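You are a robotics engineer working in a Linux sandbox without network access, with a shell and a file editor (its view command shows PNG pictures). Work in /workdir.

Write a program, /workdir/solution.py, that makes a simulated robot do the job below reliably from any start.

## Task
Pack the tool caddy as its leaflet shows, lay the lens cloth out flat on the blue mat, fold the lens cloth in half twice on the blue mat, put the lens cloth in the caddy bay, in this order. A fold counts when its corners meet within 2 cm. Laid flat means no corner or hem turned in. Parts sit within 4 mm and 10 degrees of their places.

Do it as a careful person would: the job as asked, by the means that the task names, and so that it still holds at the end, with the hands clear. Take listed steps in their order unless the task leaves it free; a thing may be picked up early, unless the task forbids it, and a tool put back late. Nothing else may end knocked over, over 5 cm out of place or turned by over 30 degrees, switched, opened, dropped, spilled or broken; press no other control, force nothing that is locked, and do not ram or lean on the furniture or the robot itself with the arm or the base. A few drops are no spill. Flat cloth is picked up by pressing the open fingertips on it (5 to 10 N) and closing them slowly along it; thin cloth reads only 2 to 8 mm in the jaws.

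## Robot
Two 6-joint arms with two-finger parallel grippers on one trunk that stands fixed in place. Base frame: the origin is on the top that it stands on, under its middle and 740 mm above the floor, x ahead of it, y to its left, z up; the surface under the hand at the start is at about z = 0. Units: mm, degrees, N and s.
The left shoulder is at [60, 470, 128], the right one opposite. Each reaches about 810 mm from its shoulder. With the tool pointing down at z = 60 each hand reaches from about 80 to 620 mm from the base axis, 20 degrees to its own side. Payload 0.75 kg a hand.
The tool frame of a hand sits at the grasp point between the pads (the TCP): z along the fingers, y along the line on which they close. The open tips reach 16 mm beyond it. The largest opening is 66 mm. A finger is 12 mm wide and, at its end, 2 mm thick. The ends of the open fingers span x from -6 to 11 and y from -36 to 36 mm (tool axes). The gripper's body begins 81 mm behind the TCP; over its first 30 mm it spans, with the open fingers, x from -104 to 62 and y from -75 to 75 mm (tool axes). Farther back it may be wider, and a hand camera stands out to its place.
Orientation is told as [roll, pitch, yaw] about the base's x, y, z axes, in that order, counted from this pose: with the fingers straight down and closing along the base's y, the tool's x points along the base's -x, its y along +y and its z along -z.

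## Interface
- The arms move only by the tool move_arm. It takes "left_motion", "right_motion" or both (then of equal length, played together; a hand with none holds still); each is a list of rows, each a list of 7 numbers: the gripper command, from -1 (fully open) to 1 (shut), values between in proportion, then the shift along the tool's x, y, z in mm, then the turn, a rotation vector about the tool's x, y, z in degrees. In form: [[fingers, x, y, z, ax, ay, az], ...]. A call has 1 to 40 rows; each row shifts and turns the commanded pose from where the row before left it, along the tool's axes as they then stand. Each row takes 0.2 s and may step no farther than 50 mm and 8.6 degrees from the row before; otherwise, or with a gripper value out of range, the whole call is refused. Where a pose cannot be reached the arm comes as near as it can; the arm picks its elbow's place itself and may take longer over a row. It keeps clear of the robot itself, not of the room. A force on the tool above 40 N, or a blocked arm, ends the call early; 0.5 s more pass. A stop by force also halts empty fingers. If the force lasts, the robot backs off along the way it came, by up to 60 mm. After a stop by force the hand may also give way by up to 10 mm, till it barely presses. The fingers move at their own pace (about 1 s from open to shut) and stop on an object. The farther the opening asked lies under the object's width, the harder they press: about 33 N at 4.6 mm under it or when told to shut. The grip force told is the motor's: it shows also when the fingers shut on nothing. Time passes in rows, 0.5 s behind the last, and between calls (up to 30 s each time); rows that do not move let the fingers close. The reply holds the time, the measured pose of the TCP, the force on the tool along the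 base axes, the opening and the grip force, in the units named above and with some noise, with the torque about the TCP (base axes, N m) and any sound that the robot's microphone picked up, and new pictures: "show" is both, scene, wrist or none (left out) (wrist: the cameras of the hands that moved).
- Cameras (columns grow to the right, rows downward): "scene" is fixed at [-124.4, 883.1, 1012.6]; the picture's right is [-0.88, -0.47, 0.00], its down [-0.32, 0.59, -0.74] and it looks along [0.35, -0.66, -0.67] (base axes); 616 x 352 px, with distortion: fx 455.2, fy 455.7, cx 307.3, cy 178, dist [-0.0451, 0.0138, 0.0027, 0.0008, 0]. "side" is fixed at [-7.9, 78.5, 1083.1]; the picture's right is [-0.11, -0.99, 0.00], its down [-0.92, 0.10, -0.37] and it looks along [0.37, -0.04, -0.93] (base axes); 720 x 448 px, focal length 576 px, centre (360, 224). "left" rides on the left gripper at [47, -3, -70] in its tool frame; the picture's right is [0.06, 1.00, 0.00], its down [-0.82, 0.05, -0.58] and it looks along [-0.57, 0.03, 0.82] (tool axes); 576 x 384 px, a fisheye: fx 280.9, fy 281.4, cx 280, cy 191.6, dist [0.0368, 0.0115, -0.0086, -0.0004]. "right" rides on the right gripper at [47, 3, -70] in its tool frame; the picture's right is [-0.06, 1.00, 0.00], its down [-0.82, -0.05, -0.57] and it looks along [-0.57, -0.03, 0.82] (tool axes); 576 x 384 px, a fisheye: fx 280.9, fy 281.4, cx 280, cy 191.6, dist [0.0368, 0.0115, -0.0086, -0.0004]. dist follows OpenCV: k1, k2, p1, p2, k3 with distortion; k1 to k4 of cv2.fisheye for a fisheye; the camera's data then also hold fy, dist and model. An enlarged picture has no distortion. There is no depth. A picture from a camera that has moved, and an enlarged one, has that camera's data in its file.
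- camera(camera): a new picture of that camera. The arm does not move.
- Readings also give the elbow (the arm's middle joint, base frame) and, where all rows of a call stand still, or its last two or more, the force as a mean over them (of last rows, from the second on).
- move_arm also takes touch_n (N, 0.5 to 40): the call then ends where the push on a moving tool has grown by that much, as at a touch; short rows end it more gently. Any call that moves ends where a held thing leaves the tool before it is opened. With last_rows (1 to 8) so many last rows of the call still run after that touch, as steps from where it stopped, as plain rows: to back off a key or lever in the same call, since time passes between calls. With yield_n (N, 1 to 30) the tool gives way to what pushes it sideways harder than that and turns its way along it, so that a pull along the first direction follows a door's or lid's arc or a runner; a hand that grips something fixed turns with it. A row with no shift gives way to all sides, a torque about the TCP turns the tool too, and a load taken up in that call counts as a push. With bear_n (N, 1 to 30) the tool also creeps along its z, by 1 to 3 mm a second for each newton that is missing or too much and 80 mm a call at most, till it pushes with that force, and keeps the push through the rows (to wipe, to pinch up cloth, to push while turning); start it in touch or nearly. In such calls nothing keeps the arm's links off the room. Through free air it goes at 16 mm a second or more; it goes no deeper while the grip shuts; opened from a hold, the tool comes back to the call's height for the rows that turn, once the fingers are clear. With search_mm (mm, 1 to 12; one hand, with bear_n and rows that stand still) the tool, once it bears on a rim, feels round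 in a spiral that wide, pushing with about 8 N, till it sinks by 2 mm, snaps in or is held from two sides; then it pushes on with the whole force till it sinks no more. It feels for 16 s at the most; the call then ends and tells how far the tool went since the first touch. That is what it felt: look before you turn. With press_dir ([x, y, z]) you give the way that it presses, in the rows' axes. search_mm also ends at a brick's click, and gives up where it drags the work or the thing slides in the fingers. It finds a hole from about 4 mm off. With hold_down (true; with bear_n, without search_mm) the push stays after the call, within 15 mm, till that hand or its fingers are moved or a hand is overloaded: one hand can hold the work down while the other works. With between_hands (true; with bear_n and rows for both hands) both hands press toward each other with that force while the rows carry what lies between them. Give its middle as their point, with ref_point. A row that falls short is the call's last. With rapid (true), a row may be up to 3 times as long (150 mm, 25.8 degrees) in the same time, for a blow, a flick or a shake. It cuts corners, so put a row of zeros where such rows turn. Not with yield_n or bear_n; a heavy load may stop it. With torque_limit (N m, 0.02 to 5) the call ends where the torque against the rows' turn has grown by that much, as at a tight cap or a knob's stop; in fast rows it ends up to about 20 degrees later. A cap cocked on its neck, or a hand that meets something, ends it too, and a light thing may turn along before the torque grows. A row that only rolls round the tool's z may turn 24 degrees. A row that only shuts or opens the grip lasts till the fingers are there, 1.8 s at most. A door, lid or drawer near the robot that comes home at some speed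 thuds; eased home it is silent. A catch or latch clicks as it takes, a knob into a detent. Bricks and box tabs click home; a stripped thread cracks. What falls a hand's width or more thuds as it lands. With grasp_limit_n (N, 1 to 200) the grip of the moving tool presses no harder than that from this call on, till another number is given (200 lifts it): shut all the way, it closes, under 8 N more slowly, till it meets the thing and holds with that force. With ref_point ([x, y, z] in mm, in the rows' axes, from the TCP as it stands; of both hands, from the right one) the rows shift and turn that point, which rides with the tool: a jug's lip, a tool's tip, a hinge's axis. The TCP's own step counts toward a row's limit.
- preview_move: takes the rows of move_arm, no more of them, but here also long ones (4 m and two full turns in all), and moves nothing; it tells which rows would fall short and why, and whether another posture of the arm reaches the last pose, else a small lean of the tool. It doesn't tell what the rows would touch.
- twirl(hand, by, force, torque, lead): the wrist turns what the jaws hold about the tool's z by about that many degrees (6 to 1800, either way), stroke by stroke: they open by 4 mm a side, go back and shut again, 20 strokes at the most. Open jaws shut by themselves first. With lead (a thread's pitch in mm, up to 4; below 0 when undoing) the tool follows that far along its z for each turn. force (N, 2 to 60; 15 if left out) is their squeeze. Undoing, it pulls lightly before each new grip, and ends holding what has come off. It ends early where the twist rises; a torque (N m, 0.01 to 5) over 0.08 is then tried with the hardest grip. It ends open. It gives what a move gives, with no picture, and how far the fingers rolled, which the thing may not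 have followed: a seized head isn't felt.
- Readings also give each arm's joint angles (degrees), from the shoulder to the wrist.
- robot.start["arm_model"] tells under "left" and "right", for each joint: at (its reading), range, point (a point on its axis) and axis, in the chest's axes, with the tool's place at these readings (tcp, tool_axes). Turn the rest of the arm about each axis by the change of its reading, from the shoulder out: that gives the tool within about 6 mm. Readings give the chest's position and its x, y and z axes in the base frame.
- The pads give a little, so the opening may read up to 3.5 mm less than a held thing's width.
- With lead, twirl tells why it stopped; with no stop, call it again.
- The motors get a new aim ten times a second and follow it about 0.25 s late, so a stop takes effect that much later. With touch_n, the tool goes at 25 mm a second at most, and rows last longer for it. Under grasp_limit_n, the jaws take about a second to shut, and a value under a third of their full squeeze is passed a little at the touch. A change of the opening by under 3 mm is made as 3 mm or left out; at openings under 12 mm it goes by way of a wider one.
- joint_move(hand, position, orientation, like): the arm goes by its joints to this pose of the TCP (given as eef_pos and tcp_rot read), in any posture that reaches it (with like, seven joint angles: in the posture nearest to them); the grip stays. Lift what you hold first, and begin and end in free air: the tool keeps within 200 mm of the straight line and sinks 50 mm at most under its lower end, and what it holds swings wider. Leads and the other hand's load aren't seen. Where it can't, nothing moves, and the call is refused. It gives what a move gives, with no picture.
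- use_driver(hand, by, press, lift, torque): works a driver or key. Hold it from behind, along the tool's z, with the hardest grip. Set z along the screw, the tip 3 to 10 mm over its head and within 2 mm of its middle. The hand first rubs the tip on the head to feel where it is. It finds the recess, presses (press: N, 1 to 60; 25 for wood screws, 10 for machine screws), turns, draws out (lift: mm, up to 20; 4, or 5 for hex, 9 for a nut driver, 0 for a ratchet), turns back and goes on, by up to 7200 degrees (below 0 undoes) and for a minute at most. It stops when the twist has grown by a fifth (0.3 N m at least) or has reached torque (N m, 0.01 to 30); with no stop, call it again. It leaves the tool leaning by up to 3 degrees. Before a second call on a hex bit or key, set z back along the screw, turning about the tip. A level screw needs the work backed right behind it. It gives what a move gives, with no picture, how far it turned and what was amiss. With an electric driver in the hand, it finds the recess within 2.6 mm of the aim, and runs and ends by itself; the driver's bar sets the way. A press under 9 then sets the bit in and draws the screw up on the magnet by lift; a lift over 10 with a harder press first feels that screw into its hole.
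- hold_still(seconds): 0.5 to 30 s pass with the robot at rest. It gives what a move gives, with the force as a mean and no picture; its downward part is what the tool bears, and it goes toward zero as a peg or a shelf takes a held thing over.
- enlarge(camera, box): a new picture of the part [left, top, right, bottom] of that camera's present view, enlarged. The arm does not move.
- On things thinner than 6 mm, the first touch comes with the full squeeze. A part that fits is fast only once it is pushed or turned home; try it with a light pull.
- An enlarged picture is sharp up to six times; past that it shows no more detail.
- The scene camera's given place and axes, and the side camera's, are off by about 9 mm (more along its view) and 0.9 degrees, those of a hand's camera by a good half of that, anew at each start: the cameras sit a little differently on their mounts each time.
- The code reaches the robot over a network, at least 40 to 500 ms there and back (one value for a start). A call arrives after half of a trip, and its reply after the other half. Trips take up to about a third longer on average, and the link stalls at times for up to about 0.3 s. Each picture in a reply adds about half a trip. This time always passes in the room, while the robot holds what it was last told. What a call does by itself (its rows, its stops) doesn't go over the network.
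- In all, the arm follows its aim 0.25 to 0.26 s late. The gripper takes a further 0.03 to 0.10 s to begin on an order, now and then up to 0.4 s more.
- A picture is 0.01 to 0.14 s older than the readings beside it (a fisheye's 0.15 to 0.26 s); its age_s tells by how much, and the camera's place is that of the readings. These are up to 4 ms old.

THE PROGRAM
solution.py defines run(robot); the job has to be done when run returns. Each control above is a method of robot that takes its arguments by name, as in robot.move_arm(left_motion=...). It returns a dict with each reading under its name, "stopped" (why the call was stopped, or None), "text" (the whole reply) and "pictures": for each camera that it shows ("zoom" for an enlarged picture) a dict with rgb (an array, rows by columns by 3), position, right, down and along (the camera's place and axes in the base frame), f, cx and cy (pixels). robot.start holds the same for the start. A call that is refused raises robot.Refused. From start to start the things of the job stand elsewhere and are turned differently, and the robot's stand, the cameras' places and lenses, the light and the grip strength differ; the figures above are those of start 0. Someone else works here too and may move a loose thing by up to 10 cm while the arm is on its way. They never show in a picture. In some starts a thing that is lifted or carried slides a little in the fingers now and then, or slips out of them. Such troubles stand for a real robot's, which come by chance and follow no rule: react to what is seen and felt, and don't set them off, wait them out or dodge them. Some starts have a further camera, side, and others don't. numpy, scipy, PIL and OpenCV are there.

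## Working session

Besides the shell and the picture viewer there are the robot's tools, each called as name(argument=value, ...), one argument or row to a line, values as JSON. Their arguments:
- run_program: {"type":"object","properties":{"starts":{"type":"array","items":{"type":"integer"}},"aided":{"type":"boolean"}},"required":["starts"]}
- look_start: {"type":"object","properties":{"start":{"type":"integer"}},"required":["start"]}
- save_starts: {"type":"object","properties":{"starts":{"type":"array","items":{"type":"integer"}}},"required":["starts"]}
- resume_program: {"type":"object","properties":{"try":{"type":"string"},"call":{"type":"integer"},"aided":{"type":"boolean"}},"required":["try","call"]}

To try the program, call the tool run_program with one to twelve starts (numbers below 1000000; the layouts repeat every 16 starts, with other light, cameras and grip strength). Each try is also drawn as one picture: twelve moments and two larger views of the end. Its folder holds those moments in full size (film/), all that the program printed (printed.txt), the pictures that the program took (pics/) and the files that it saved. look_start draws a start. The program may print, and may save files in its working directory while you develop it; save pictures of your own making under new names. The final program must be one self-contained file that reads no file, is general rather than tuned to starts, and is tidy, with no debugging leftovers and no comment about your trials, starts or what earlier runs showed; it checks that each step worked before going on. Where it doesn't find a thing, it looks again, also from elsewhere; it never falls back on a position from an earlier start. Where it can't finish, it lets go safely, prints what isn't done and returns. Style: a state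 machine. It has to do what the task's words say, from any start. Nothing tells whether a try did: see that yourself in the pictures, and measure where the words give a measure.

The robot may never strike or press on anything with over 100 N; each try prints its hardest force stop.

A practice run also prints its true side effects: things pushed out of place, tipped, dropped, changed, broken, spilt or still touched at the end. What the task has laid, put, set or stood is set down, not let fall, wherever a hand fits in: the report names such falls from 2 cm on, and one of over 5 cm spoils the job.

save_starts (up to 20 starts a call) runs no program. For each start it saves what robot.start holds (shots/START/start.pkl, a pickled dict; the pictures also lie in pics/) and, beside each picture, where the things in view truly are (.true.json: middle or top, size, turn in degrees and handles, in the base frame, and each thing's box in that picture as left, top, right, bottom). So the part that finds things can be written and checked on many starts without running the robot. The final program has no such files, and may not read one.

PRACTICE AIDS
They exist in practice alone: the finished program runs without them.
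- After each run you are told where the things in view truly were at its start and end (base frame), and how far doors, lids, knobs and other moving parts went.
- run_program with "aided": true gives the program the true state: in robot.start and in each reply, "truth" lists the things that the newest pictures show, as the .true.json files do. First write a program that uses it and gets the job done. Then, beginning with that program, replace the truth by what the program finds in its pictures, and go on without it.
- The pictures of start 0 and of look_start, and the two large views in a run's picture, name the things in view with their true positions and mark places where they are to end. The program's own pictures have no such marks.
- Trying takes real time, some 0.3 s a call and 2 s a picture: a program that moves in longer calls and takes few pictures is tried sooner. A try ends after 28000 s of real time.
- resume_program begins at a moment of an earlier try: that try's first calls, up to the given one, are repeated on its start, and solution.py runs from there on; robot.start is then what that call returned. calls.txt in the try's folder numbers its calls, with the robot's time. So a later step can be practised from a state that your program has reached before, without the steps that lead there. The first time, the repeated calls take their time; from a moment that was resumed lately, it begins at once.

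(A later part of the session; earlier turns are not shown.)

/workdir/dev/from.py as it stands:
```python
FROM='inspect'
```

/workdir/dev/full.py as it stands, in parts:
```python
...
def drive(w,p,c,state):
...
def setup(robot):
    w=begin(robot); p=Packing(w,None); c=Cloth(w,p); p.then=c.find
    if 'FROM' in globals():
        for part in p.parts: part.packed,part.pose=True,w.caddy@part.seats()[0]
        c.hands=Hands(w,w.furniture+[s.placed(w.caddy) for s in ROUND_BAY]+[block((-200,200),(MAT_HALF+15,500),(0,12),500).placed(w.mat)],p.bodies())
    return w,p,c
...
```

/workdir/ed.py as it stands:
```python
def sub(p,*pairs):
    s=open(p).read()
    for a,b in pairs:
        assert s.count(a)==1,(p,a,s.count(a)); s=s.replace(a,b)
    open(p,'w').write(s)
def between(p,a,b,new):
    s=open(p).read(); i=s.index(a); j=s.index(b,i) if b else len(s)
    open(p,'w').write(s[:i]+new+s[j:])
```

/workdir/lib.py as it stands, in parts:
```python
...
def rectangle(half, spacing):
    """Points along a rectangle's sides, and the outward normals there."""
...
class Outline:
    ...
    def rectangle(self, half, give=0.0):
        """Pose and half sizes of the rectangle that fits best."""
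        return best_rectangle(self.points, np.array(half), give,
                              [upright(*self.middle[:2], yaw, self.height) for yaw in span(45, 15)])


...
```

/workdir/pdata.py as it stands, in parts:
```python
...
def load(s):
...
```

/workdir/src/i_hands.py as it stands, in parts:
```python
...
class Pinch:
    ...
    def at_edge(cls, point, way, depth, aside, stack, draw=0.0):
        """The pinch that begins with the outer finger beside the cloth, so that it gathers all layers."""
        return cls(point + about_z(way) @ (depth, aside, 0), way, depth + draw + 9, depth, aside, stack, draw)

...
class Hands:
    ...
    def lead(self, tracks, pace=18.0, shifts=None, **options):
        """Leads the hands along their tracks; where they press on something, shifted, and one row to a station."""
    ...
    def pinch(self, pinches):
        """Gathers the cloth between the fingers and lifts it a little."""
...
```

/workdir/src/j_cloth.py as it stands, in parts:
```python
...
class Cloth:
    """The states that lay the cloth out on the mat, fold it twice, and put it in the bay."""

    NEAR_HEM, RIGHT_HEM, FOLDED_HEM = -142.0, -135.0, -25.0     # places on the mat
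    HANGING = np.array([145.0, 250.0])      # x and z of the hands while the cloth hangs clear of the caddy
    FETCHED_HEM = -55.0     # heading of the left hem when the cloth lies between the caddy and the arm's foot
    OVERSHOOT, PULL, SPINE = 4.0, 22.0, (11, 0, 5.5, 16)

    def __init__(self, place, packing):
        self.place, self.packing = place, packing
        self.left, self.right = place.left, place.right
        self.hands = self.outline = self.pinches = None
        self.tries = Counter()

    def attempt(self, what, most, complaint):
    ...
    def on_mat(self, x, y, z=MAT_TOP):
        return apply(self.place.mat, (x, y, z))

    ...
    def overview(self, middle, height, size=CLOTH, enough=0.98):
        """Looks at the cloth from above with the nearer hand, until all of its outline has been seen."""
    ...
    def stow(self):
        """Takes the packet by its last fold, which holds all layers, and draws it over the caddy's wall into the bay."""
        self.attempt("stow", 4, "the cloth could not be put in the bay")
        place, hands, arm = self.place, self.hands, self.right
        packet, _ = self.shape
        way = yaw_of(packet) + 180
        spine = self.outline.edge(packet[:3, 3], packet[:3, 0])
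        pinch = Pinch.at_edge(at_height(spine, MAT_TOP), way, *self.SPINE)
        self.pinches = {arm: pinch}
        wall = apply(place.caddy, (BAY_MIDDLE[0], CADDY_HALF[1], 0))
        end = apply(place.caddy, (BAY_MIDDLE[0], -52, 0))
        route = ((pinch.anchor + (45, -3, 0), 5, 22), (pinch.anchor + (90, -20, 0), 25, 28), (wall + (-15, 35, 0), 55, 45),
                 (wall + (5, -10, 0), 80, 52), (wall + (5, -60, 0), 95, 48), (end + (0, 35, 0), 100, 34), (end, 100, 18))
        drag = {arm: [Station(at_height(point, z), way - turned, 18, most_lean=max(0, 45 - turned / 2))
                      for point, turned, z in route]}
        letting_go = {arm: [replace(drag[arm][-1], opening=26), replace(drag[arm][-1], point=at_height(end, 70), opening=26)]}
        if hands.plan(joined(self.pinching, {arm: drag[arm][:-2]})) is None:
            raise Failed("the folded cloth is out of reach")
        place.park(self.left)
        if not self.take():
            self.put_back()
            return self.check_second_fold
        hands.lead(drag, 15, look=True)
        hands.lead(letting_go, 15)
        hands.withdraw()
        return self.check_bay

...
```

```bash
cd /workdir && cat > tmp/tr.py <<'E'
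import pickle,sys
for run in sys.argv[1:]:
    run,a=run.split(':')
    st,calls,notes=pickle.load(open(f'runs/{run}/log.pkl','rb'))
    for i,(n,kw,r) in enumerate(calls):
        if i+1<int(a): continue
        for t in r.get('truth') or []:
            if t['name']=='lens cloth': print(i+1,{k:v for k,v in t.items() if k not in('name','box','boxes')})
E
python3 tmp/tr.py 032_start1:51 033_start1:9 034_start1:27 | cut -c1-260
```

```text
51 {'centre': [284.0, 25.0, 6.0], 'corners': [[228.0, 85.0, 7.0], [219.0, -37.0, 3.0], [337.0, -38.0, 12.0], [344.0, 82.0, 11.0]], 'top_z': 22.0, 'own_corners': [[233.0, 82.0, 17.0], [231.0, 85.0, 3.0], [228.0, 85.0, 7.0], [222.0, 75.0, 6.0]], 'lies_open': 0.2
52 {'centre': [284.0, 25.0, 6.0], 'corners': [[228.0, 85.0, 7.0], [219.0, -37.0, 3.0], [337.0, -38.0, 12.0], [344.0, 82.0, 11.0]], 'top_z': 22.0, 'own_corners': [[233.0, 82.0, 17.0], [231.0, 85.0, 3.0], [228.0, 85.0, 7.0], [222.0, 75.0, 6.0]], 'lies_open': 0.2
53 {'centre': [284.0, 25.0, 6.0], 'corners': [[228.0, 85.0, 7.0], [219.0, -37.0, 3.0], [337.0, -38.0, 12.0], [344.0, 82.0, 11.0]], 'top_z': 22.0, 'own_corners': [[233.0, 82.0, 17.0], [231.0, 85.0, 3.0], [228.0, 85.0, 7.0], [222.0, 75.0, 6.0]], 'lies_open': 0.2
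54 {'centre': [284.0, 25.0, 6.0], 'corners': [[228.0, 85.0, 7.0], [219.0, -37.0, 3.0], [337.0, -38.0, 12.0], [344.0, 82.0, 11.0]], 'top_z': 22.0, 'own_corners': [[233.0, 82.0, 17.0], [231.0, 85.0, 3.0], [228.0, 85.0, 7.0], [222.0, 75.0, 6.0]], 'lies_open': 0.2
55 {'centre': [284.0, 25.0, 6.0], 'corners': [[228.0, 85.0, 7.0], [219.0, -37.0, 3.0], [338.0, -38.0, 12.0], [344.0, 82.0, 12.0]], 'top_z': 22.0, 'own_corners': [[233.0, 82.0, 17.0], [231.0, 85.0, 3.0], [228.0, 85.0, 7.0], [222.0, 75.0, 6.0]], 'lies_open': 0.2
56 {'centre': [284.0, 25.0, 6.0], 'corners': [[228.0, 85.0, 6.0], [219.0, -37.0, 3.0], [338.0, -37.0, 12.0], [345.0, 82.0, 11.0]], 'top_z': 22.0, 'own_corners': [[233.0, 82.0, 17.0], [231.0, 85.0, 3.0], [228.0, 85.0, 6.0], [222.0, 75.0, 6.0]], 'lies_open': 0.2
57 {'centre': [284.0, 25.0, 6.0], 'corners': [[228.0, 85.0, 7.0], [219.0, -37.0, 3.0], [338.0, -37.0, 12.0], [345.0, 82.0, 10.0]], 'top_z': 23.0, 'own_corners': [[233.0, 83.0, 17.0], [231.0, 85.0, 3.0], [228.0, 85.0, 7.0], [222.0, 75.0, 6.0]], 'lies_open': 0.2
58 {'centre': [287.0, 25.0, 6.0], 'corners': [[228.0, 84.0, 9.0], [219.0, -37.0, 3.0], [343.0, -34.0, 19.0], [346.0, 83.0, 16.0]], 'top_z': 19.0, 'own_corners': [[241.0, 84.0, 17.0], [231.0, 85.0, 3.0], [228.0, 84.0, 9.0], [230.0, 75.0, 7.0]], 'lies_open': 0.2
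59 {'centre': [285.0, 24.0, 7.0], 'corners': [[219.0, -37.0, 3.0], [337.0, -36.0, 15.0], [342.0, 82.0, 22.0], [228.0, 84.0, 8.0]], 'top_z': 28.0, 'own_corners': [[241.0, 84.0, 17.0], [231.0, 85.0, 3.0], [228.0, 84.0, 8.0], [230.0, 75.0, 7.0]], 'lies_open': 0.2
60 {'centre': [483.0, -189.0, 11.0], 'corners': [[422.0, -238.0, 26.0], [542.0, -250.0, 14.0], [541.0, -128.0, 11.0], [420.0, -117.0, 9.0]], 'top_z': 37.0, 'own_corners': [[547.0, -148.0, 21.0], [541.0, -128.0, 8.0], [541.0, -128.0, 11.0], [538.0, -138.0, 11.0
61 {'centre': [482.0, -189.0, 11.0], 'corners': [[420.0, -245.0, 24.0], [542.0, -250.0, 14.0], [541.0, -128.0, 12.0], [419.0, -117.0, 8.0]], 'top_z': 24.0, 'own_corners': [[547.0, -148.0, 21.0], [541.0, -128.0, 8.0], [541.0, -128.0, 12.0], [538.0, -138.0, 11.0
62 {'centre': [482.0, -189.0, 11.0], 'corners': [[420.0, -245.0, 24.0], [542.0, -250.0, 14.0], [541.0, -128.0, 12.0], [419.0, -117.0, 8.0]], 'top_z': 24.0, 'own_corners': [[547.0, -148.0, 21.0], [541.0, -128.0, 8.0], [541.0, -128.0, 12.0], [538.0, -138.0, 11.0
63 {'centre': [482.0, -189.0, 11.0], 'corners': [[420.0, -245.0, 24.0], [542.0, -250.0, 14.0], [541.0, -128.0, 12.0], [419.0, -117.0, 8.0]], 'top_z': 24.0, 'own_corners': [[547.0, -148.0, 21.0], [541.0, -128.0, 8.0], [541.0, -128.0, 12.0], [538.0, -138.0, 11.0
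64 {'centre': [482.0, -189.0, 11.0], 'corners': [[420.0, -245.0, 24.0], [542.0, -250.0, 14.0], [541.0, -128.0, 12.0], [419.0, -117.0, 8.0]], 'top_z': 24.0, 'own_corners': [[547.0, -148.0, 21.0], [541.0, -128.0, 8.0], [541.0, -128.0, 12.0], [538.0, -138.0, 11.0
9 {'centre': [277.0, 25.0, 8.0], 'corners': [[212.0, -35.0, 3.0], [329.0, -34.0, 18.0], [335.0, 81.0, 20.0], [224.0, 87.0, 6.0]], 'top_z': 31.0, 'own_corners': [[231.0, 85.0, 17.0], [229.0, 86.0, 3.0], [224.0, 87.0, 6.0], [221.0, 78.0, 6.0]], 'lies_open': 0.24
10 {'centre': [480.0, -190.0, 12.0], 'corners': [[411.0, -123.0, 8.0], [425.0, -242.0, 30.0], [542.0, -247.0, 16.0], [533.0, -126.0, 11.0]], 'top_z': 41.0, 'own_corners': [[542.0, -144.0, 21.0], [532.0, -125.0, 8.0], [533.0, -126.0, 11.0], [532.0, -136.0, 11.0
11 {'centre': [479.0, -190.0, 11.0], 'corners': [[411.0, -123.0, 8.0], [420.0, -248.0, 25.0], [542.0, -248.0, 15.0], [534.0, -126.0, 11.0]], 'top_z': 25.0, 'own_corners': [[542.0, -145.0, 21.0], [532.0, -125.0, 8.0], [534.0, -126.0, 11.0], [532.0, -136.0, 11.0
12 {'centre': [479.0, -190.0, 11.0], 'corners': [[411.0, -123.0, 8.0], [420.0, -248.0, 25.0], [542.0, -248.0, 15.0], [534.0, -126.0, 11.0]], 'top_z': 25.0, 'own_corners': [[542.0, -145.0, 21.0], [532.0, -125.0, 8.0], [534.0, -126.0, 11.0], [532.0, -136.0, 11.0
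13 {'centre': [479.0, -190.0, 11.0], 'corners': [[411.0, -123.0, 8.0], [420.0, -248.0, 25.0], [542.0, -248.0, 15.0], [534.0, -126.0, 11.0]], 'top_z': 25.0, 'own_corners': [[542.0, -145.0, 21.0], [532.0, -125.0, 8.0], [534.0, -126.0, 11.0], [532.0, -136.0, 11.0
14 {'centre': [479.0, -190.0, 11.0], 'corners': [[411.0, -123.0, 8.0], [420.0, -248.0, 25.0], [542.0, -248.0, 15.0], [534.0, -126.0, 11.0]], 'top_z': 25.0, 'own_corners': [[542.0, -145.0, 21.0], [532.0, -125.0, 8.0], [534.0, -126.0, 11.0], [532.0, -136.0, 11.0
15 {'centre': [479.0, -190.0, 11.0], 'corners': [[411.0, -123.0, 8.0], [420.0, -248.0, 25.0], [542.0, -248.0, 15.0], [534.0, -126.0, 11.0]], 'top_z': 25.0, 'own_corners': [[542.0, -145.0, 21.0], [532.0, -125.0, 8.0], [534.0, -126.0, 11.0], [532.0, -136.0, 11.0
16 {'centre': [479.0, -190.0, 11.0], 'corners': [[411.0, -123.0, 8.0], [420.0, -248.0, 25.0], [542.0, -248.0, 15.0], [534.0, -126.0, 11.0]], 'top_z': 25.0, 'own_corners': [[542.0, -145.0, 21.0], [532.0, -125.0, 8.0], [534.0, -126.0, 11.0], [532.0, -136.0, 11.0
17 {'centre': [479.0, -190.0, 11.0], 'corners': [[411.0, -123.0, 8.0], [420.0, -248.0, 25.0], [542.0, -248.0, 15.0], [534.0, -126.0, 11.0]], 'top_z': 25.0, 'own_corners': [[542.0, -145.0, 21.0], [532.0, -125.0, 8.0], [534.0, -126.0, 11.0], [532.0, -136.0, 11.0
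18 {'centre': [479.0, -190.0, 11.0], 'corners': [[411.0, -123.0, 8.0], [420.0, -248.0, 25.0], [542.0, -248.0, 15.0], [534.0, -126.0, 11.0]], 'top_z': 25.0, 'own_corners': [[542.0, -145.0, 21.0], [532.0, -125.0, 8.0], [534.0, -126.0, 11.0], [532.0, -136.0, 11.0
19 {'centre': [479.0, -190.0, 11.0], 'corners': [[411.0, -123.0, 8.0], [420.0, -248.0, 25.0], [542.0, -248.0, 15.0], [534.0, -126.0, 11.0]], 'top_z': 25.0, 'own_corners': [[542.0, -145.0, 21.0], [532.0, -125.0, 8.0], [534.0, -126.0, 11.0], [532.0, -136.0, 11.0
27 {'centre': [489.0, -199.0, 10.0], 'corners': [[427.0, -254.0, 23.0], [549.0, -262.0, 14.0], [546.0, -138.0, 11.0], [424.0, -129.0, 8.0]], 'top_z': 25.0, 'own_corners': [[556.0, -159.0, 20.0], [545.0, -137.0, 8.0], [546.0, -138.0, 11.0], [544.0, -146.0, 11.0
28 {'centre': [489.0, -199.0, 10.0], 'corners': [[427.0, -254.0, 23.0], [549.0, -262.0, 14.0], [546.0, -138.0, 11.0], [424.0, -129.0, 8.0]], 'top_z': 25.0, 'own_corners': [[556.0, -159.0, 20.0], [545.0, -137.0, 8.0], [546.0, -138.0, 11.0], [544.0, -146.0, 11.0
29 {'centre': [489.0, -199.0, 10.0], 'corners': [[427.0, -254.0, 23.0], [549.0, -262.0, 14.0], [546.0, -138.0, 11.0], [424.0, -129.0, 8.0]], 'top_z': 25.0, 'own_corners': [[556.0, -159.0, 20.0], [545.0, -137.0, 8.0], [546.0, -138.0, 11.0], [544.0, -146.0, 11.0
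30 {'centre': [489.0, -199.0, 10.0], 'corners': [[427.0, -254.0, 23.0], [549.0, -262.0, 14.0], [546.0, -138.0, 11.0], [424.0, -129.0, 8.0]], 'top_z': 25.0, 'own_corners': [[556.0, -159.0, 20.0], [545.0, -137.0, 8.0], [546.0, -138.0, 11.0], [544.0, -146.0, 11.0
31 {'centre': [489.0, -199.0, 10.0], 'corners': [[427.0, -254.0, 23.0], [549.0, -262.0, 14.0], [546.0, -138.0, 11.0], [424.0, -129.0, 8.0]], 'top_z': 25.0, 'own_corners': [[556.0, -159.0, 20.0], [545.0, -137.0, 8.0], [546.0, -138.0, 11.0], [544.0, -146.0, 11.0
```

```bash
cd /workdir
python3 - <<'E'
from ed import *
sub('src/j_cloth.py',("4.0, 22.0, (11, 0, 5.5, 16)","8.0, 22.0, (12, 0, 7.0, 0)"))
between('src/j_cloth.py',"        route = ((pinch.anchor + (45, -3, 0), 5, 22)","        drag = {arm:","""        route = ((pinch.anchor + (65, -8, 0), 5, 22), (wall + (-12, 69, 0), 18, 30), (wall + (26, 24, 0), 34, 46),
                 (wall + (28, -26, 0), 56, 52), (wall + (15, -86, 0), 79, 46), (end + (8, 35, 0), 87, 34), (end, 92, 18))
""")
sub('src/j_cloth.py',("        hands.lead(drag, 15, look=True)\n","        for station in drag[arm]:\n            hands.lead({arm: [station]}, 15, look=True)\n"))
sub('src/i_hands.py',("depth + draw + 9, depth, aside","depth + draw + 9 + 3 * (not aside), depth, aside"))
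E
cat > dev/x7.py <<'E'
def trial(robot):
    w,p,c=setup(robot)
    c.outline=c.overview(c.on_mat(-87,-66),6,120); c.shape=c.outline.rectangle((60,60),give=10)
    drive(w,p,c,c.stow)
E
python3 build.py dev/log.py dev/full.py dev/from.py dev/x7.py 032_start1@51
```

```text
(no output)
```

resume_program(
  try="032_start1",
  call=297,
  aided=true,
)

```text
start 1: the program ran to its end; ended at 988 s after 20 calls; force stops 0; side effects: none; picture: runs/035_start1/film.png
truly, at the start (base frame, mm): solder pump middle [423.0, -408.0, 11.0], turned -97.0 degrees; tip pack middle [538.0, -457.0, 17.0], turned 162.0 degrees; pocket multimeter middle [241.0, -380.0, 15.0], turned -46.0 degrees; meter battery middle [639.0, -443.0, 24.0], turned -21.0 degrees; meter battery middle [577.0, -504.0, 24.0], turned -34.0 degrees; flux bottle middle [545.0, -391.0, 39.0], turned -72.0 degrees; solder spool middle [342.0, -369.0, 15.0], turned 3.0 degrees; tip cleaner middle [347.0, -437.0, 14.0], turned 28.0 degrees; wire spool middle [484.0, -615.0, 17.0], turned 62.0 degrees; wire spool middle [668.0, -599.0, 17.0], turned -53.0 degrees; lens cloth middle [302.0, -583.0, 9.0], its own corners [[179.0, -535.0, 1.0], [191.0, -646.0, 1.0], [429.0, -610.0, 1.0], [415.0, -529.0, 1.0]], 42% lying open; blue mat top [370.0, 90.0, 2.0], turned -90.0 degrees; caddy bay top [482.0, -190.0, 7.0], turned -90.0 degrees; brown mailer right back ear middle [401.0, 452.0, 2.0], turned to 0.0 degrees (shut 90.0, open 0.0); brown mailer right outer wall middle [320.0, 443.0, 2.0], turned to -0.0 degrees (shut 90.0, open 0.0); brown mailer right lid wing middle [485.0, 462.0, 2.0], turned to 0.0 degrees (shut 90.0, open 0.0)
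truly, at the end (base frame, mm): solder pump middle [238.0, -167.0, 23.0], turned -90.0 degrees; tip pack middle [239.0, -268.0, 29.0], turned -90.0 degrees; pocket multimeter middle [293.0, -139.0, 27.0], turned -90.0 degrees; meter battery middle [293.0, -200.0, 36.0], turned -90.0 degrees; meter battery middle [294.0, -232.0, 36.0], turned 90.0 degrees; flux bottle middle [295.0, -268.0, 51.0], turned -23.0 degrees; solder spool middle [362.0, -114.0, 27.0], turned 34.0 degrees; tip cleaner middle [362.0, -169.0, 26.0], turned 57.0 degrees; wire spool middle [361.0, -220.0, 29.0], turned 133.0 degrees; wire spool middle [363.0, -267.0, 29.0], turned -2.0 degrees; lens cloth middle [479.0, -186.0, 11.0], its own corners [[542.0, -142.0, 20.0], [538.0, -124.0, 9.0], [539.0, -130.0, 13.0], [527.0, -126.0, 11.0]], 27% lying open; blue mat top [370.0, 90.0, 2.0], turned -90.0 degrees; caddy bay top [482.0, -190.0, 7.0], turned -90.0 degrees; brown mailer right outer wall middle [320.0, 443.0, 2.0], turned to -0.0 degrees (shut 90.0, open 0.0); brown mailer right wall top middle [320.0, 410.0, 2.0], turned to 0.0 degrees (shut 90.0, open 0.0); brown mailer right inner wall middle [320.0, 378.0, 2.0], turned to 0.0 degrees (shut 90.0, open 0.0)
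truly, parts that move: brown mailer right back ear turns from 90 (shut) to 0 (open) degrees: 0 at the start, 0 to 0 on the way, 0 at the end; brown mailer right outer wall turns from 90 (shut) to 0 (open) degrees: -0 at the start, -0 to -0 on the way, -0 at the end; brown mailer right lid wing turns from 90 (shut) to 0 (open) degrees: 0 at the start, 0 to 0 on the way, 0 at the end; brown mailer right wall top turns from 90 (shut) to 0 (open) degrees: 0 at the start, 0 to 0 on the way, 0 at the end; brown mailer right inner wall turns from 90 (shut) to 0 (open) degrees: 0 at the start, 0 to 0 on the way, 0 at the end
{} 987
```

```bash
cd /workdir; grep -v why runs/035_start1/say.txt | cut -c1-170
```

```text
[1]   overview area 0.260 in view 1.00 | true 233,83,17 231,86,3 228,86,7 222,76,6 open 0.26 top 22
[1] >> stow
[1]   plan 0 [('r', -1, 16)]
[4]     lead r 346,24,54 o23.4 F-5,-6,-2 | 233,83,17 231,86,3 228,86,7 222,76,6 open 0.26 top 22
[4]     fitted [-2.5  0. ] G12 aside 0
[7]     press r F-2,-6,15 off [ 1.1 -0.   1. ] tilt [-0.1 -0.4]
[9]     lead r 333,24,17 o1.8 F3,3,0 | 239,83,16 231,86,3 231,86,6 228,75,5 open 0.24 top 45
[9]     pinch r at 332,24,2 G12 o1.8
[10]     lead r 401,16,20 o1.8 F6,6,1 | 307,79,17 295,83,3 300,82,7 296,72,6 open 0.25 top 47
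[11]     lead r 471,-11,31 o1.8 F-2,-1,-1 | 396,71,17 384,76,3 389,75,7 383,65,5 open 0.24 top 55
[12]     lead r 509,-56,50 o1.8 F-1,0,0 | 465,40,16 453,47,3 457,45,7 448,37,6 open 0.23 top 73
[13]     lead r 509,-107,52 o1.8 F5,3,0 | 511,1,14 498,12,3 501,8,7 490,5,6 open 0.24 top 78
[14]     lead r 498,-166,43 o1.8 F2,1,-1 | 545,-86,42 537,-63,33 540,-71,36 526,-69,40 open 0.22 top 68
[15]     lead r 491,-205,33 o1.8 F-1,-1,-2 | 540,-104,20 534,-88,9 536,-95,12 523,-91,11 open 0.25 top 62
[16]     lead r 484,-238,20 o1.8 F3,2,1 | 544,-140,20 539,-122,9 540,-129,12 528,-125,11 open 0.25 top 53
[18] << stow  t=976 cpu=0.3
[18] >> check_bay
[19]   overview area 0.271 in view 1.00 | true 543,-140,20 539,-122,9 540,-128,13 528,-124,11 open 0.27 top 29
[20] << check_bay  t=987 cpu=0.2
```

```bash
cd /workdir && grep -h -B1 "<< inspect" runs/02[5-9]*/say.txt runs/03*/say.txt | grep -v why | cut -c1-150; grep -h "check_first_fold shape" -B1 runs/02[5-9]*/say.txt runs/03*/say.txt | cut -c1-150; grep -v why runs/027_start1/say.txt | cut -c1-150 | head -40
```

```text
[40]   overview area 0.972 in view 1.00 | true 474,201,3 238,198,6 222,-45,4 458,-29,4 open 0.95 top 20
[40] << inspect lacking 19.7 t=670 cpu=1.1
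--
[3]   overview area 1.016 in view 1.00 | true 474,200,3 238,198,6 222,-45,4 465,-49,4 open 0.99 top 9
[3] << inspect lacking 7.6 t=721 cpu=1.3
--
[3]   overview area 1.018 in view 1.00 | true 474,200,3 238,198,6 222,-45,4 465,-49,4 open 0.99 top 9
[3] << inspect lacking 7.3 t=721 cpu=0.9
--
[3]   overview area 1.018 in view 1.00 | true 474,200,3 238,198,6 222,-45,4 465,-49,4 open 0.99 top 9
[3] << inspect lacking 7.7 t=721 cpu=1.4
--
[3]   overview area 1.018 in view 1.00 | true 474,200,3 238,198,6 222,-45,4 465,-49,4 open 0.99 top 9
[3] << inspect lacking 7.7 t=721 cpu=1.5
[54]   overview area 0.446 in view 1.00 | true 464,98,4 232,68,3 222,67,10 440,69,8 open 0.45 top 23
[54] << check_first_fold shape 346,39 5.3 [244.8 104.8] t=729 cpu=1.1
--
[32]   overview area 0.473 in view 1.00 | true 487,-51,5 251,-50,3 264,-59,3 485,-57,6 open 0.48 top 25
[32] << check_first_fold shape 362,9 0.1 [248.  110.1] t=801 cpu=1.4
--
[21]   overview area 0.452 in view 1.00 | true 460,98,3 228,82,4 225,45,5 462,71,9 open 0.46 top 16
[21] << check_first_fold shape 338,28 3.9 [246.9 107.5] t=780 cpu=0.8
--
[40]   overview area 0.502 in view 1.00 | true 462,97,3 230,82,5 231,90,10 423,6,5 open 0.49 top 18
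[40] << check_first_fold shape 342,29 0.8 [245.7 121.8] t=838 cpu=1.4
--
[18]   overview area 0.500 in view 1.00 | true 465,95,3 232,86,4 233,78,16 466,70,15 open 0.49 top 17
[18] << check_first_fold shape 344,31 0.9 [245.8 120.6] t=777 cpu=1.3
--
[19]   overview area 0.507 in view 1.00 | true 464,95,3 231,86,3 229,82,14 468,76,15 open 0.49 top 15
[19] << check_first_fold shape 343,28 1.5 [246.2 120.9] t=826 cpu=1.4
[4]   overview area 0.975 in view 1.00 | true 474,201,3 238,198,6 222,-45,4 458,-29,4 open 0.95 top 20
[4]   plan 0 [('l', 1, 20)]
[6]     lead l 449,-24,47 o0.0 F-2,2,-2 | 474,201,3 238,198,6 222,-45,4 458,-29,4 open 0.95 top 20
[10] dragged 474,200,3 238,198,6 222,-45,4 465,-49,4 open 0.99 top 9 sides 236,244,243,249
[14]   overview area 1.016 in view 1.00 | true 474,200,3 238,198,6 222,-45,4 465,-49,4 open 0.99 top 9
[14]   plan 0 [('r', -1, 12), ('l', -1, 0)]
[14] == variant air
[17]     lead r 452,-27,50 o31.8 F-5,-6,-3 l 233,-26,49 o32.1 F-3,4,0 | 474,200,3 238,198,6 222,-45,4 465,-49,4 open 0.99 top 9
[17]     shift [ 2.8 -1.4]
[17]     shift [-0.7 -1.4]
[21]     press r d8.0 F15 off 2,4,2 l d6.9 F14 off 0,-1,1
[23]   call move_arm stopped: stopped in row 5 (left hand): the held thing left the tool; the commanded pose is now the 
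[23]     lead r 457,-9,23 o2.1 F-6,-8,-2 l 233,-12,17 o0.0 F1,0,1 | 475,197,3 238,198,6 228,-40,5 465,-16,10 open 0.94 top 31
[23]     pinch r at 455,-11,2 G37 o2.1 l at 235,-10,2 G37 o0.0
[25]     lead l 232,-25,47 o32.1 F1,-2,0 | 475,197,3 238,198,6 228,-40,5 465,-16,11 open 0.94 top 31
[25]     shift [0.7 2.1]
[27]     press l d3.2 F12 off -1,-1,1
[29]     lead l 233,-4,19 o1.8 F0,2,-1 | 474,197,3 236,195,6 229,-3,24 465,-16,12 open 0.89 top 37
[29]     pinch l at 235,-4,2 G43 o1.8
[31]     lead r 455,-21,22 o2.1 F-5,-6,-2 l 235,-9,20 o1.8 F-1,4,-2 | 476,191,3 237,195,6 232,-9,25 463,-28,9 open 0.91 top 38
[33]     lead r 453,-27,47 o31.2 F0,-1,-1 l 234,-24,47 o37.8 F1,0,-1 | 476,191,3 237,194,6 226,-27,3 464,-34,3 open 0.94 top 15
[33] result air 476,191,3 237,194,6 226,-27,3 464,-34,3 open 0.94 top 15 sides 238,221,238,225
[33]   corner right 465,-33,3 missing 0.9
[33]   corner left 214,-20,3 missing 11.1
[33] == variant spread
[34]     lead r 450,-10,53 o31.2 F0,1,1 l 230,0,46 o31.8 F1,-4,-1 | 476,191,3 237,194,6 226,-27,3 464,-34,3 open 0.94 top 15
[36]     press r d4.2 F12 off 0,0,2 l d2.9 F12 off 0,1,1
[38]     lead r 453,6,23 o2.1 F-6,-7,-1 l 231,16,17 o1.8 F1,-3,-1 | 477,188,3 239,189,6 225,-14,3 464,0,10 open 0.83 top 33
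[38]     pinch r at 452,5,2 G37 o2.1 l at 230,17,2 G37 o1.8
[39]     lead r 453,-5,21 o2.1 F4,5,0 l 231,8,20 o1.8 F-1,3,0 | 479,183,3 240,189,6 228,4,3 464,-11,8 open 0.83 top 31
[43]     press r d8.2 F19 off 1,1,2 l d6.8 F19 off 0,-1,1
[46]     lead r 451,-26,52 o45.3 F-5,-6,-3 l 229,-15,48 o45.6 F0,-1,0 | 479,183,3 240,189,6 229,-22,3 460,-55,3 open 0.90 top 19
[46] result spread 479,183,3 240,189,6 229,-22,3 460,-55,3 open 0.90 top 19 sides 239,211,233,239
[46]   corner right 461,-52,3 missing 0.2
[46]   corner left 232,-35,3 missing 1.8
[46] == variant air+dab
[47]     lead r 451,-30,48 o32.4 F1,0,1 l 245,-11,47 o31.8 F1,-4,1 | 479,183,3 240,189,6 229,-22,3 460,-55,3 open 0.90 top 19
[49]     press r d4.0 F9 off 0,1,2 l d3.1 F13 off 1,-1,1
[51]     lead r 451,-12,18 o1.8 F6,7,0 l 245,4,17 o1.8 F3,-6,0 | 478,184,3 239,186,6 230,10,6 463,-18,4 open 0.83 top 31
[51]     pinch r at 451,-14,2 G37 o1.8 l at 245,4,2 G39 o1.8
```

```bash
cd /workdir && sed -n 60,200p src/g_packing.py
```

```text
    """The ways of holding a part from above with the fingers leaning so."""
    for yaw in np.arange(0, 360, 90 if shape.period else 15):
        width = shape.size[1 if yaw % 180 == 0 else 0]
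        if width < WIDEST - 10:
            point = about_z(yaw) @ (7 * np.sin(np.radians(lean)), 0, shape.grip_height)
            yield Grasp(inverse(fingers_at(point, yaw, lean)), width)


class Packing:
    """The states that put the parts into their pockets, one after the other, with the right hand."""

    SURVEY = (((150, -250), 70, -25), ((310, -350), 25, -20), ((330, -540), -15, -20), ((520, -540), -10, -10),
              ((660, -470), 0, 0), ((500, -360), 15, -10), ((560, -330), 40, -10), ((620, -600), -30, 0),
              ((640, -420), -40, 5), ((420, -450), -60, -15), ((420, -260), 80, -15), ((230, -330), -20, -20),
              ((90, -200), 110, -20), ((220, -600), -60, -25))
    SURE, LIKELY = 0.75, 0.6
    TAPS = np.vstack([np.zeros(3), ring(1.4, 0, 5), ring(2.6, 0, 8)])

    def __init__(self, place, then):
        self.place, self.arm, self.then = place, place.right, then
        self.parts = [Part(SHAPES[kind], pocket) for parts in LEAFLET_STEPS for kind, pocket in parts]
        self.part = self.grasp = None
        self.proud = 0.0
        self.bias = np.eye(4)
        self.spurned = []           # tool poses that did not get a part picked up
        self.tries = Counter()

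    # ------------------------------------------------------------ what is where

    @property
    def loose(self):
        return [part for part in self.parts if not part.packed]

    @property
    def filled(self):
        return [part.pocket for part in self.parts if part.packed]

    def bodies(self, but=None):
        return [part.body for part in self.parts if part.pose is not None and part is not but]

    @property
    def fixed(self):
        return self.place.furniture + [CADDY.placed(self.place.caddy)]

    def confirm(self, picture, part):
        """Checks a loose part against a picture, and forgets its place if it is plainly not there."""
        search = Search(picture, part.shape, self.fixed + self.bodies(part))
        if search.marks(part.pose)[1] < 0.75:
            return False
        found = search.fit(levelled(part.pose), ON_TABLE, reaches=(8, 5, 3, 2, 2))
        if found.score < self.SURE:
            found = max(found, search.near(levelled(part.pose)), key=lambda sighting: sighting.score)
        if found.score > self.LIKELY:
            part.pose, part.score = found.pose, max(part.score, found.score)
        elif found.score < 0.35 or part is self.part:
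            part.pose, part.score = None, 0.0
        return found.score > self.LIKELY

    def discover(self, picture):
        """Looks in a picture for the parts whose place is not sure."""
        low, high = (-40, self.place.right_edge), (770, self.place.right_edge + 570)
        shapes = dict.fromkeys(part.shape for part in self.loose if part.score < self.SURE)
        sightings = [(found, shape) for shape in shapes
                     for found in Search(picture, shape, self.fixed).anywhere(low, high)
                     if found.score > self.LIKELY and found.in_view > 0.7]
        for found, shape in sorted(sightings, key=lambda entry: -entry[0].score):
            middle = apply(found.pose, [shape.middle])
            rivals = [part for part in self.loose if part.pose is not None and part.body.distance(middle)[0] < 6]
            part = min((part for part in self.loose if part.shape is shape), key=lambda part: (part not in rivals, part.score))
            if all(other.score < found.score for other in rivals + [part]):
                for other in rivals:
                    other.pose, other.score = None, 0.0
                part.pose, part.score = found.pose, found.score

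    def observe(self, picture):
        """Brings the loose parts up to date. Tells whether the one in work was seen in its place."""
        seen = [part for part in self.loose if part.pose is not None and self.confirm(picture, part)]
        self.discover(picture)
        return self.part in seen

    def see_caddy(self, picture, pose):
        """Fits the caddy, with the part in work at a pose, and notes how far off the tool was reckoned."""
        solids = self.bodies(self.part) + [self.part.shape.hull.placed(pose)]
        fit = self.place.locator.caddy(picture, self.filled, solids, least=25)
        self.bias = picture.tool @ inverse(self.arm.pose)
        for part in self.parts:
            if part.packed:
                part.pose = self.place.caddy @ part.seats()[0]
        return fit

    def see_held(self, picture):
        """Measures how far the part has slid in the fingers. Tells whether it is still held."""
        grasp = self.grasp
        expected = picture.tool @ grasp.in_hand
        self.see_caddy(picture, expected)
        expected = picture.tool @ grasp.in_hand
        spread = grasp.play(1.0, 0.2, 0.5, 0.2, 3.0, 0.3) + np.diag([0, 0, 8.0, 0, 0, 0]) ** 2
        fits = [fit_edges(picture, lambda eye: grasp.edges, expected, spread, raised(expected, -slide),
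                          (8, 6, 4, 3, 3), Search(picture, self.part.shape).masked) for slide in (0, 3, 6, 9, 13, 18)]
        fit = max(fits, key=lambda fit: fit.share - 0.04 * np.sqrt(abs(fit.change[2])))
        if fit.share > 0.7 and (fit.change[2] < -1.0 or abs(fit.change[2]) > 2.5 or tilt_of(step(fit.change)) > 2.5):
            grasp.in_hand = inverse(picture.tool) @ fit.pose
        return self.holds

    @property
    def holds(self):
        return -5 < self.arm.opening - self.grasp.width < 3

    # ------------------------------------------------------------ planning

    def room_for(self, tool, opening, fixed, bodies):
        return min(hand_gap(raised(tool, height), opening, fixed, bodies) for height in (0, 25))

    def best_opening(self, tool, width, fixed, bodies):
        """Cost and width of the opening that best passes between the part and its neighbours."""
        best = (np.inf, width + 16.0)
        for spare in (8, 6, 4):
            if crowding(spare) < best[0]:
                gap = self.room_for(tool, width + 2 * spare, fixed, bodies)
                best = min(best, (crowding(spare) + crowding(gap), width + 2.0 * spare))
        return best

    def best_seat(self, grasp, twist):
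        """Cost and pose of the easiest way to seat the part with a grasp."""
        fixed, bodies = self.place.furniture, self.bodies(self.part)
        best = (np.inf, None)
        for seat in self.part.seats():
            tool = raised(grasp.tool(self.place.caddy @ seat), grasp.shortfall)
            if self.arm.at_ease(tool) and self.arm.reaches(raised(tool, 70)) and abs(self.arm.twist(tool)) < 160:
                gap = self.room_for(tool, grasp.width + 7, fixed, bodies)
                cost = crowding(gap + 2) + 0.01 * abs(self.arm.twist(tool)) + 0.01 * abs(self.arm.twist(tool) - twist)
                best = min(best, (cost, seat), key=lambda entry: entry[0])
        return best

    def plan(self):
        """The easiest grasp that picks the part up where it is and also seats it."""
        fixed, bodies = self.fixed, self.bodies(self.part)
        best = (np.inf, None)
        for lean in sorted(span(36, 6), key=abs):
            picks = []
            for grasp in grasps(self.part.shape, lean):
```

```bash
cd /workdir && sed -n 200,450p src/g_packing.py
```

```text
            for grasp in grasps(self.part.shape, lean):
                tool = grasp.tool(self.part.pose)
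                twist = self.arm.twist(tool)
                cost = abs(lean) / 5 + 0.005 * abs(twist) + 0.02 * min(abs(twist - self.arm.joints[5]), 60)
                cost += max(0.0, 15 - self.arm.foot_gap(tool, grasp.width + 16)) / 2
                cost += 5 * sum(np.linalg.norm(step_between(tool, other)) < 28 for other in self.spurned)
                if cost < best[0] and self.arm.at_ease(tool) and abs(twist) < 160:
                    tightness, grasp.opening = self.best_opening(tool, grasp.width, fixed, bodies)
                    picks.append((cost + tightness, grasp, twist))
            for cost, grasp, twist in sorted(picks, key=lambda entry: entry[0])[:4]:
                if cost < best[0]:
                    seating, grasp.seat = self.best_seat(grasp, twist)
                    best = min(best, (cost + seating, grasp), key=lambda entry: entry[0])
        return best[1]

    def viewpoint(self):
        """Tool pose a little behind and above the grasp, clear of the part's neighbours."""
        shape, tool = self.part.shape, self.grasp.tool(self.part.pose)
        tops = [body.corners[:, 2].max() + 12 for body in self.bodies() if body.distance(tool[None, :3, 3])[0] < 80]
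        height = max(shape.size[2] + 30, *tops) - shape.grip_height
        poses = (self.arm.eased(moved(tool, height * UP + tool[:3, 0] * (1, 1, 0) * back))
                 for back in (8 + shape.size[0] / 6, 0))
        return max(poses, key=lambda pose: min(10, hand_gap(pose, WIDEST, self.place.furniture)))

    def carrying_path(self, goal):
        """Lowest way on which the held part and the hand clear everything: up, then over to the goal."""
        arm, in_hand, fixed, bodies = self.arm, self.grasp.in_hand, self.fixed, self.bodies(self.part)

        def clear(tool):
            return (clearance(apply(tool @ in_hand, self.part.shape.hull.points), fixed + bodies) > 11
                    and hand_gap(tool, self.grasp.width, fixed, bodies) > 8)

        for height in (45, 62, 75, 105):
            ends = [arm.eased(raised(end, height - (end @ in_hand)[2, 3])) for end in (arm.pose, goal)]
            for close, route in zip(arm.routes(*ends, 12), arm.routes(*ends, 30)):
                if all(map(clear, close)):
                    return arm.through([raised(arm.pose, 12), ends[0], ends[0]], 15) + route
        return arm.through([raised(arm.pose, 12), ends[0], ends[0]], 15) + route

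    def over_pocket(self, height):
        """Tool pose that holds the part in line with its pocket, that high above the floor."""
        return inverse(self.bias) @ self.grasp.tool(raised(self.place.caddy @ self.grasp.seat, height))

    @property
    def hover(self):
        return POCKET_DEPTH + 4 + (self.grasp.shortfall > 3)

    @property
    def offset(self):
        """The held part's place with regard to its seat."""
        return (self.bias @ self.arm.pose @ self.grasp.in_hand - self.place.caddy @ self.grasp.seat)[:3, 3]

    # ------------------------------------------------------------ states

    def survey(self):
        self.attempt("survey", 8, "a part for the caddy cannot be found")
        self.part = None
        self.arm.set_opening(WIDEST)
        for (x, y), yaw, ahead in self.SURVEY:
            self.observe(self.place.view(self.arm, gaze((x, y, 0), 330, yaw, ahead)))
            if all(part.score > self.SURE for part in self.loose):
                break
        return self.choose if all(part.pose is not None for part in self.loose) else self.survey

    def choose(self):
        if not self.loose:
            return self.then
        if any(part.pose is None for part in self.loose):
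            return self.survey
        self.part = self.loose[0]
        self.attempt(self.part.pocket, 8, f"the {self.part.pocket} could not be packed")
        self.grasp = self.plan()
        if self.grasp is None:
            raise Failed(f"there is no way to pick up the {self.part.pocket}")
        return self.approach

    def approach(self):
        """Looks at the part from close above."""
        tool = self.grasp.tool(self.part.pose)
        self.arm.set_opening(max(self.grasp.opening, 50))
        self.place.travel(self.arm, self.viewpoint(), look=True)
        if not self.observe(self.place.look(self.arm)) or any(part.pose is None for part in self.loose):
            return self.choose
        self.grasp = self.plan()
        if self.grasp is None or np.linalg.norm(step_between(tool, self.grasp.tool(self.part.pose))) > 25:
            return self.choose
        return self.take

    def take(self):
        """Brings the fingers down round the part, checks that it is between them, and shuts them."""
        place, arm, part, grasp = self.place, self.arm, self.part, self.grasp
        tool = grasp.tool(part.pose)
        arm.set_opening(grasp.opening)
        over = arm.eased(raised(tool, part.shape.size[2] - part.shape.grip_height + 12))
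        if not place.move(arm, arm.eased(raised(tool, arm.pose[2, 3] - tool[2, 3])), over, over, tool, pace=12, look=True):
            return self.back_off
        found = Search(place.look(arm), part.shape).fit(part.pose, ON_TABLE / 4, reaches=(14, 10, 6, 4, 3, 3))
        if found.score < 0.5:
            return self.back_off
        part.pose = found.pose
        place.settle(arm, grasp.tool(part.pose), across=1.5, along=1.5, angle=2.0, tries=2)
        grasp.in_hand = inverse(arm.pose) @ part.pose
        grasp.in_hand[1, 3] = 0
        place.grip([arm], 0, look=True)
        return self.feel if self.holds else self.back_off

    def feel(self):
        """Measures how the part sits between the shut fingers."""
        grasp, picture = self.grasp, self.place.look(self.arm)
        search = Search(picture, self.part.shape)
        found = search.fit(picture.tool @ grasp.in_hand, grasp.play(1.5, 0.8, 1.0, 0.6, 1.0, 1.2),
                           reaches=(12, 8, 6, 4, 3, 3))
        if found.score > 0.5:
            grasp.in_hand = inverse(picture.tool) @ found.pose
        grasp.edges = search.trace(picture.tool @ grasp.in_hand)
        return self.carry

    def back_off(self):
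        """Opens the fingers and lifts them clear."""
        self.spurned.append(self.grasp.tool(self.part.pose))
        self.place.grip([self.arm], self.grasp.opening, 1)
        self.place.move(self.arm, self.arm.eased(raised(self.arm.pose, 70)), pace=15)
        return self.choose

    def carry(self):
        place, arm = self.place, self.arm
        self.bias = np.eye(4)
        goal = self.over_pocket(0)
        place.follow({arm: self.carrying_path(moved(goal, -20 * goal[:3, 0]))}, look=True)
        return self.align if self.holds and self.see_held(place.look(arm)) else self.release

    def align(self):
        """Holds the part just over its pocket."""
        place, arm = self.place, self.arm
        self.attempt((self.part.pocket, "align"), 6, f"the {self.part.pocket} does not go into its pocket")
        place.move(arm, self.over_pocket(max(self.hover, self.offset[2])), self.over_pocket(self.hover),
                   pace=10, look=True)
        for _ in range(3):
            if not self.holds or not self.see_held(place.look(arm)):
                return self.release
            far_off = np.hypot(*self.offset[:2]) > 2
            place.settle(arm, self.over_pocket(self.hover), across=0.5, along=1.5, angle=0.5, tries=3)
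            if not far_off:
                break
        return self.insert

    def insert(self):
        """Lowers the part into its pocket. Where it meets the foam, it is tried again a little aside."""
        place, arm = self.place, self.arm
        entry = POCKET_DEPTH - np.clip(8 / arm.stiffness, 3.5, 5.5)
        place.move(arm, self.over_pocket(entry), pace=3, free=False)
        for aside in self.TAPS:
            if not self.holds:
                return self.release
            if self.offset[2] < POCKET_DEPTH - 2:
                return self.sink
            over = moved(self.over_pocket(self.hover), aside)
            place.move(arm, raised(arm.pose, self.hover - self.offset[2]), over, over, over,
                       moved(self.over_pocket(entry), aside), pace=3, free=False)
            if not aside.any() and self.has_slid():
                break
        return self.withdraw

    def has_slid(self):
        before = self.grasp.in_hand
        self.see_held(self.place.look(self.arm))
        return self.grasp.in_hand is not before

    def sink(self):
        """Lowers the part until it stands on the pocket's floor, or the fingertips reach the foam."""
        place, arm, grasp = self.place, self.arm, self.grasp
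        for beyond in (-0.5, 2.0):
            place.move(arm, raised(arm.pose, grasp.shortfall - beyond - self.offset[2]), pace=3, free=False)
            if not self.holds or self.offset[2] < grasp.shortfall + 2.3:
                return self.release
        self.has_slid()
        allowed = 2.3 if self.tries[self.part.pocket, "align"] < 2 else 5.0
        return self.release if self.offset[2] < grasp.shortfall + allowed else self.withdraw

    def withdraw(self):
        self.place.move(self.arm, raised(self.arm.pose, self.hover + 3 - self.offset[2]), pace=4, free=False)
        return self.align

    def release(self):
        """Lets the part go, and looks from above whether it is in its pocket."""
        place, arm, part, grasp = self.place, self.arm, self.part, self.grasp
        felt_home = self.holds and self.offset[2] < 2.3
        place.grip([arm], grasp.width + 7, 2)
        clear = raised(arm.pose, part.shape.size[2] - part.shape.grip_height + 15)
        place.move(arm, arm.eased(clear), pace=12, free=False)
        arm.set_opening(WIDEST)
        over = self.over_pocket(0)
        back = moved(over, over[:3, 0] * (1, 1, 0) * 30)
        place.move(arm, arm.eased(raised(clear, max(0, 115 - clear[2, 3]))), arm.eased(raised(back, 135 - back[2, 3])),
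                   look=True)
        picture = place.look(arm)
        place.calibration.loosen("caddy", (1.0, 1.0, 0.3))
        self.see_caddy(picture, place.caddy @ grasp.seat)
        part.pose = place.caddy @ grasp.seat
        if not Search(picture, part.shape, self.bodies(part)).seated(part.pose):
            return self.lost
        part.packed = felt_home
        return self.choose if felt_home else self.press_home

    def press_home(self):
        """Feels with the fingertips how high the part's top is, and rubs it home if it stands proud."""
        place, arm, part, grasp = self.place, self.arm, self.part, self.grasp
        width = max(8.0, grasp.width - 14)
        arm.set_opening(width)
        tool = grasp.tool(part.pose)
        tips = apply(tool, np.array([TIP_NEAR, TIP_FAR] * 2) * (1, 0, 1) + grid((0,), (-width / 2, width / 2), (0, 0)))
        top = POCKET_FLOOR + part.shape.top(apply(inverse(part.pose), tips))
        touch = inverse(self.bias) @ raised(tool, top - tips[:, 2].min())
        press = raised(touch, -np.clip(5 / arm.stiffness, 1.5, 4.0))
        place.move(arm, raised(touch, arm.pose[2, 3] - touch[2, 3]), raised(touch, 12), pace=15)
        place.move(arm, raised(press, 1), pace=3, free=False)
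        rub = [moved(press, part.pose[:3, :3] @ (x, y, 0)) for x, y in ((5, 0), (-5, 0), (0, 0), (0, 2.5), (0, -2.5), (0, 0))]
        for _ in range(2):
            if arm.pose[2, 3] - touch[2, 3] > 2.0:
                place.move(arm, *rub, pace=2.5, free=False)
        self.proud = arm.pose[2, 3] - touch[2, 3]
        part.packed = self.proud < 3.0
        place.move(arm, raised(touch, 25), pace=10, free=False)
        return self.choose if part.packed else self.regrip

    def regrip(self):
        """Takes a part that stands proud in its pocket out again."""
        place, arm, grasp = self.place, self.arm, self.grasp
        tool = self.over_pocket(max(grasp.shortfall, min(self.proud, POCKET_DEPTH)))
        place.grip([arm], grasp.width + 8, 1)
        place.move(arm, raised(tool, 15), tool, pace=6, free=False)
        place.grip([arm], 0)
        if not self.holds:
            return self.release
        grasp.in_hand = inverse(self.bias @ arm.pose) @ raised(self.part.pose, self.proud)
        place.move(arm, raised(arm.pose, 25), pace=6, free=False, look=True)
        return self.feel

    def lost(self):
        self.part.pose, self.part.score = None, 0.0
        return self.choose

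    def attempt(self, what, most, complaint):
        self.tries[what] += 1
        if self.tries[what] > most:
            raise Failed(complaint)


def crowding(gap):
    """Cost of passing something that closely."""
    return np.inf if gap < 0.5 else 0.3 * max(0.0, 8 - gap) ** 2
```

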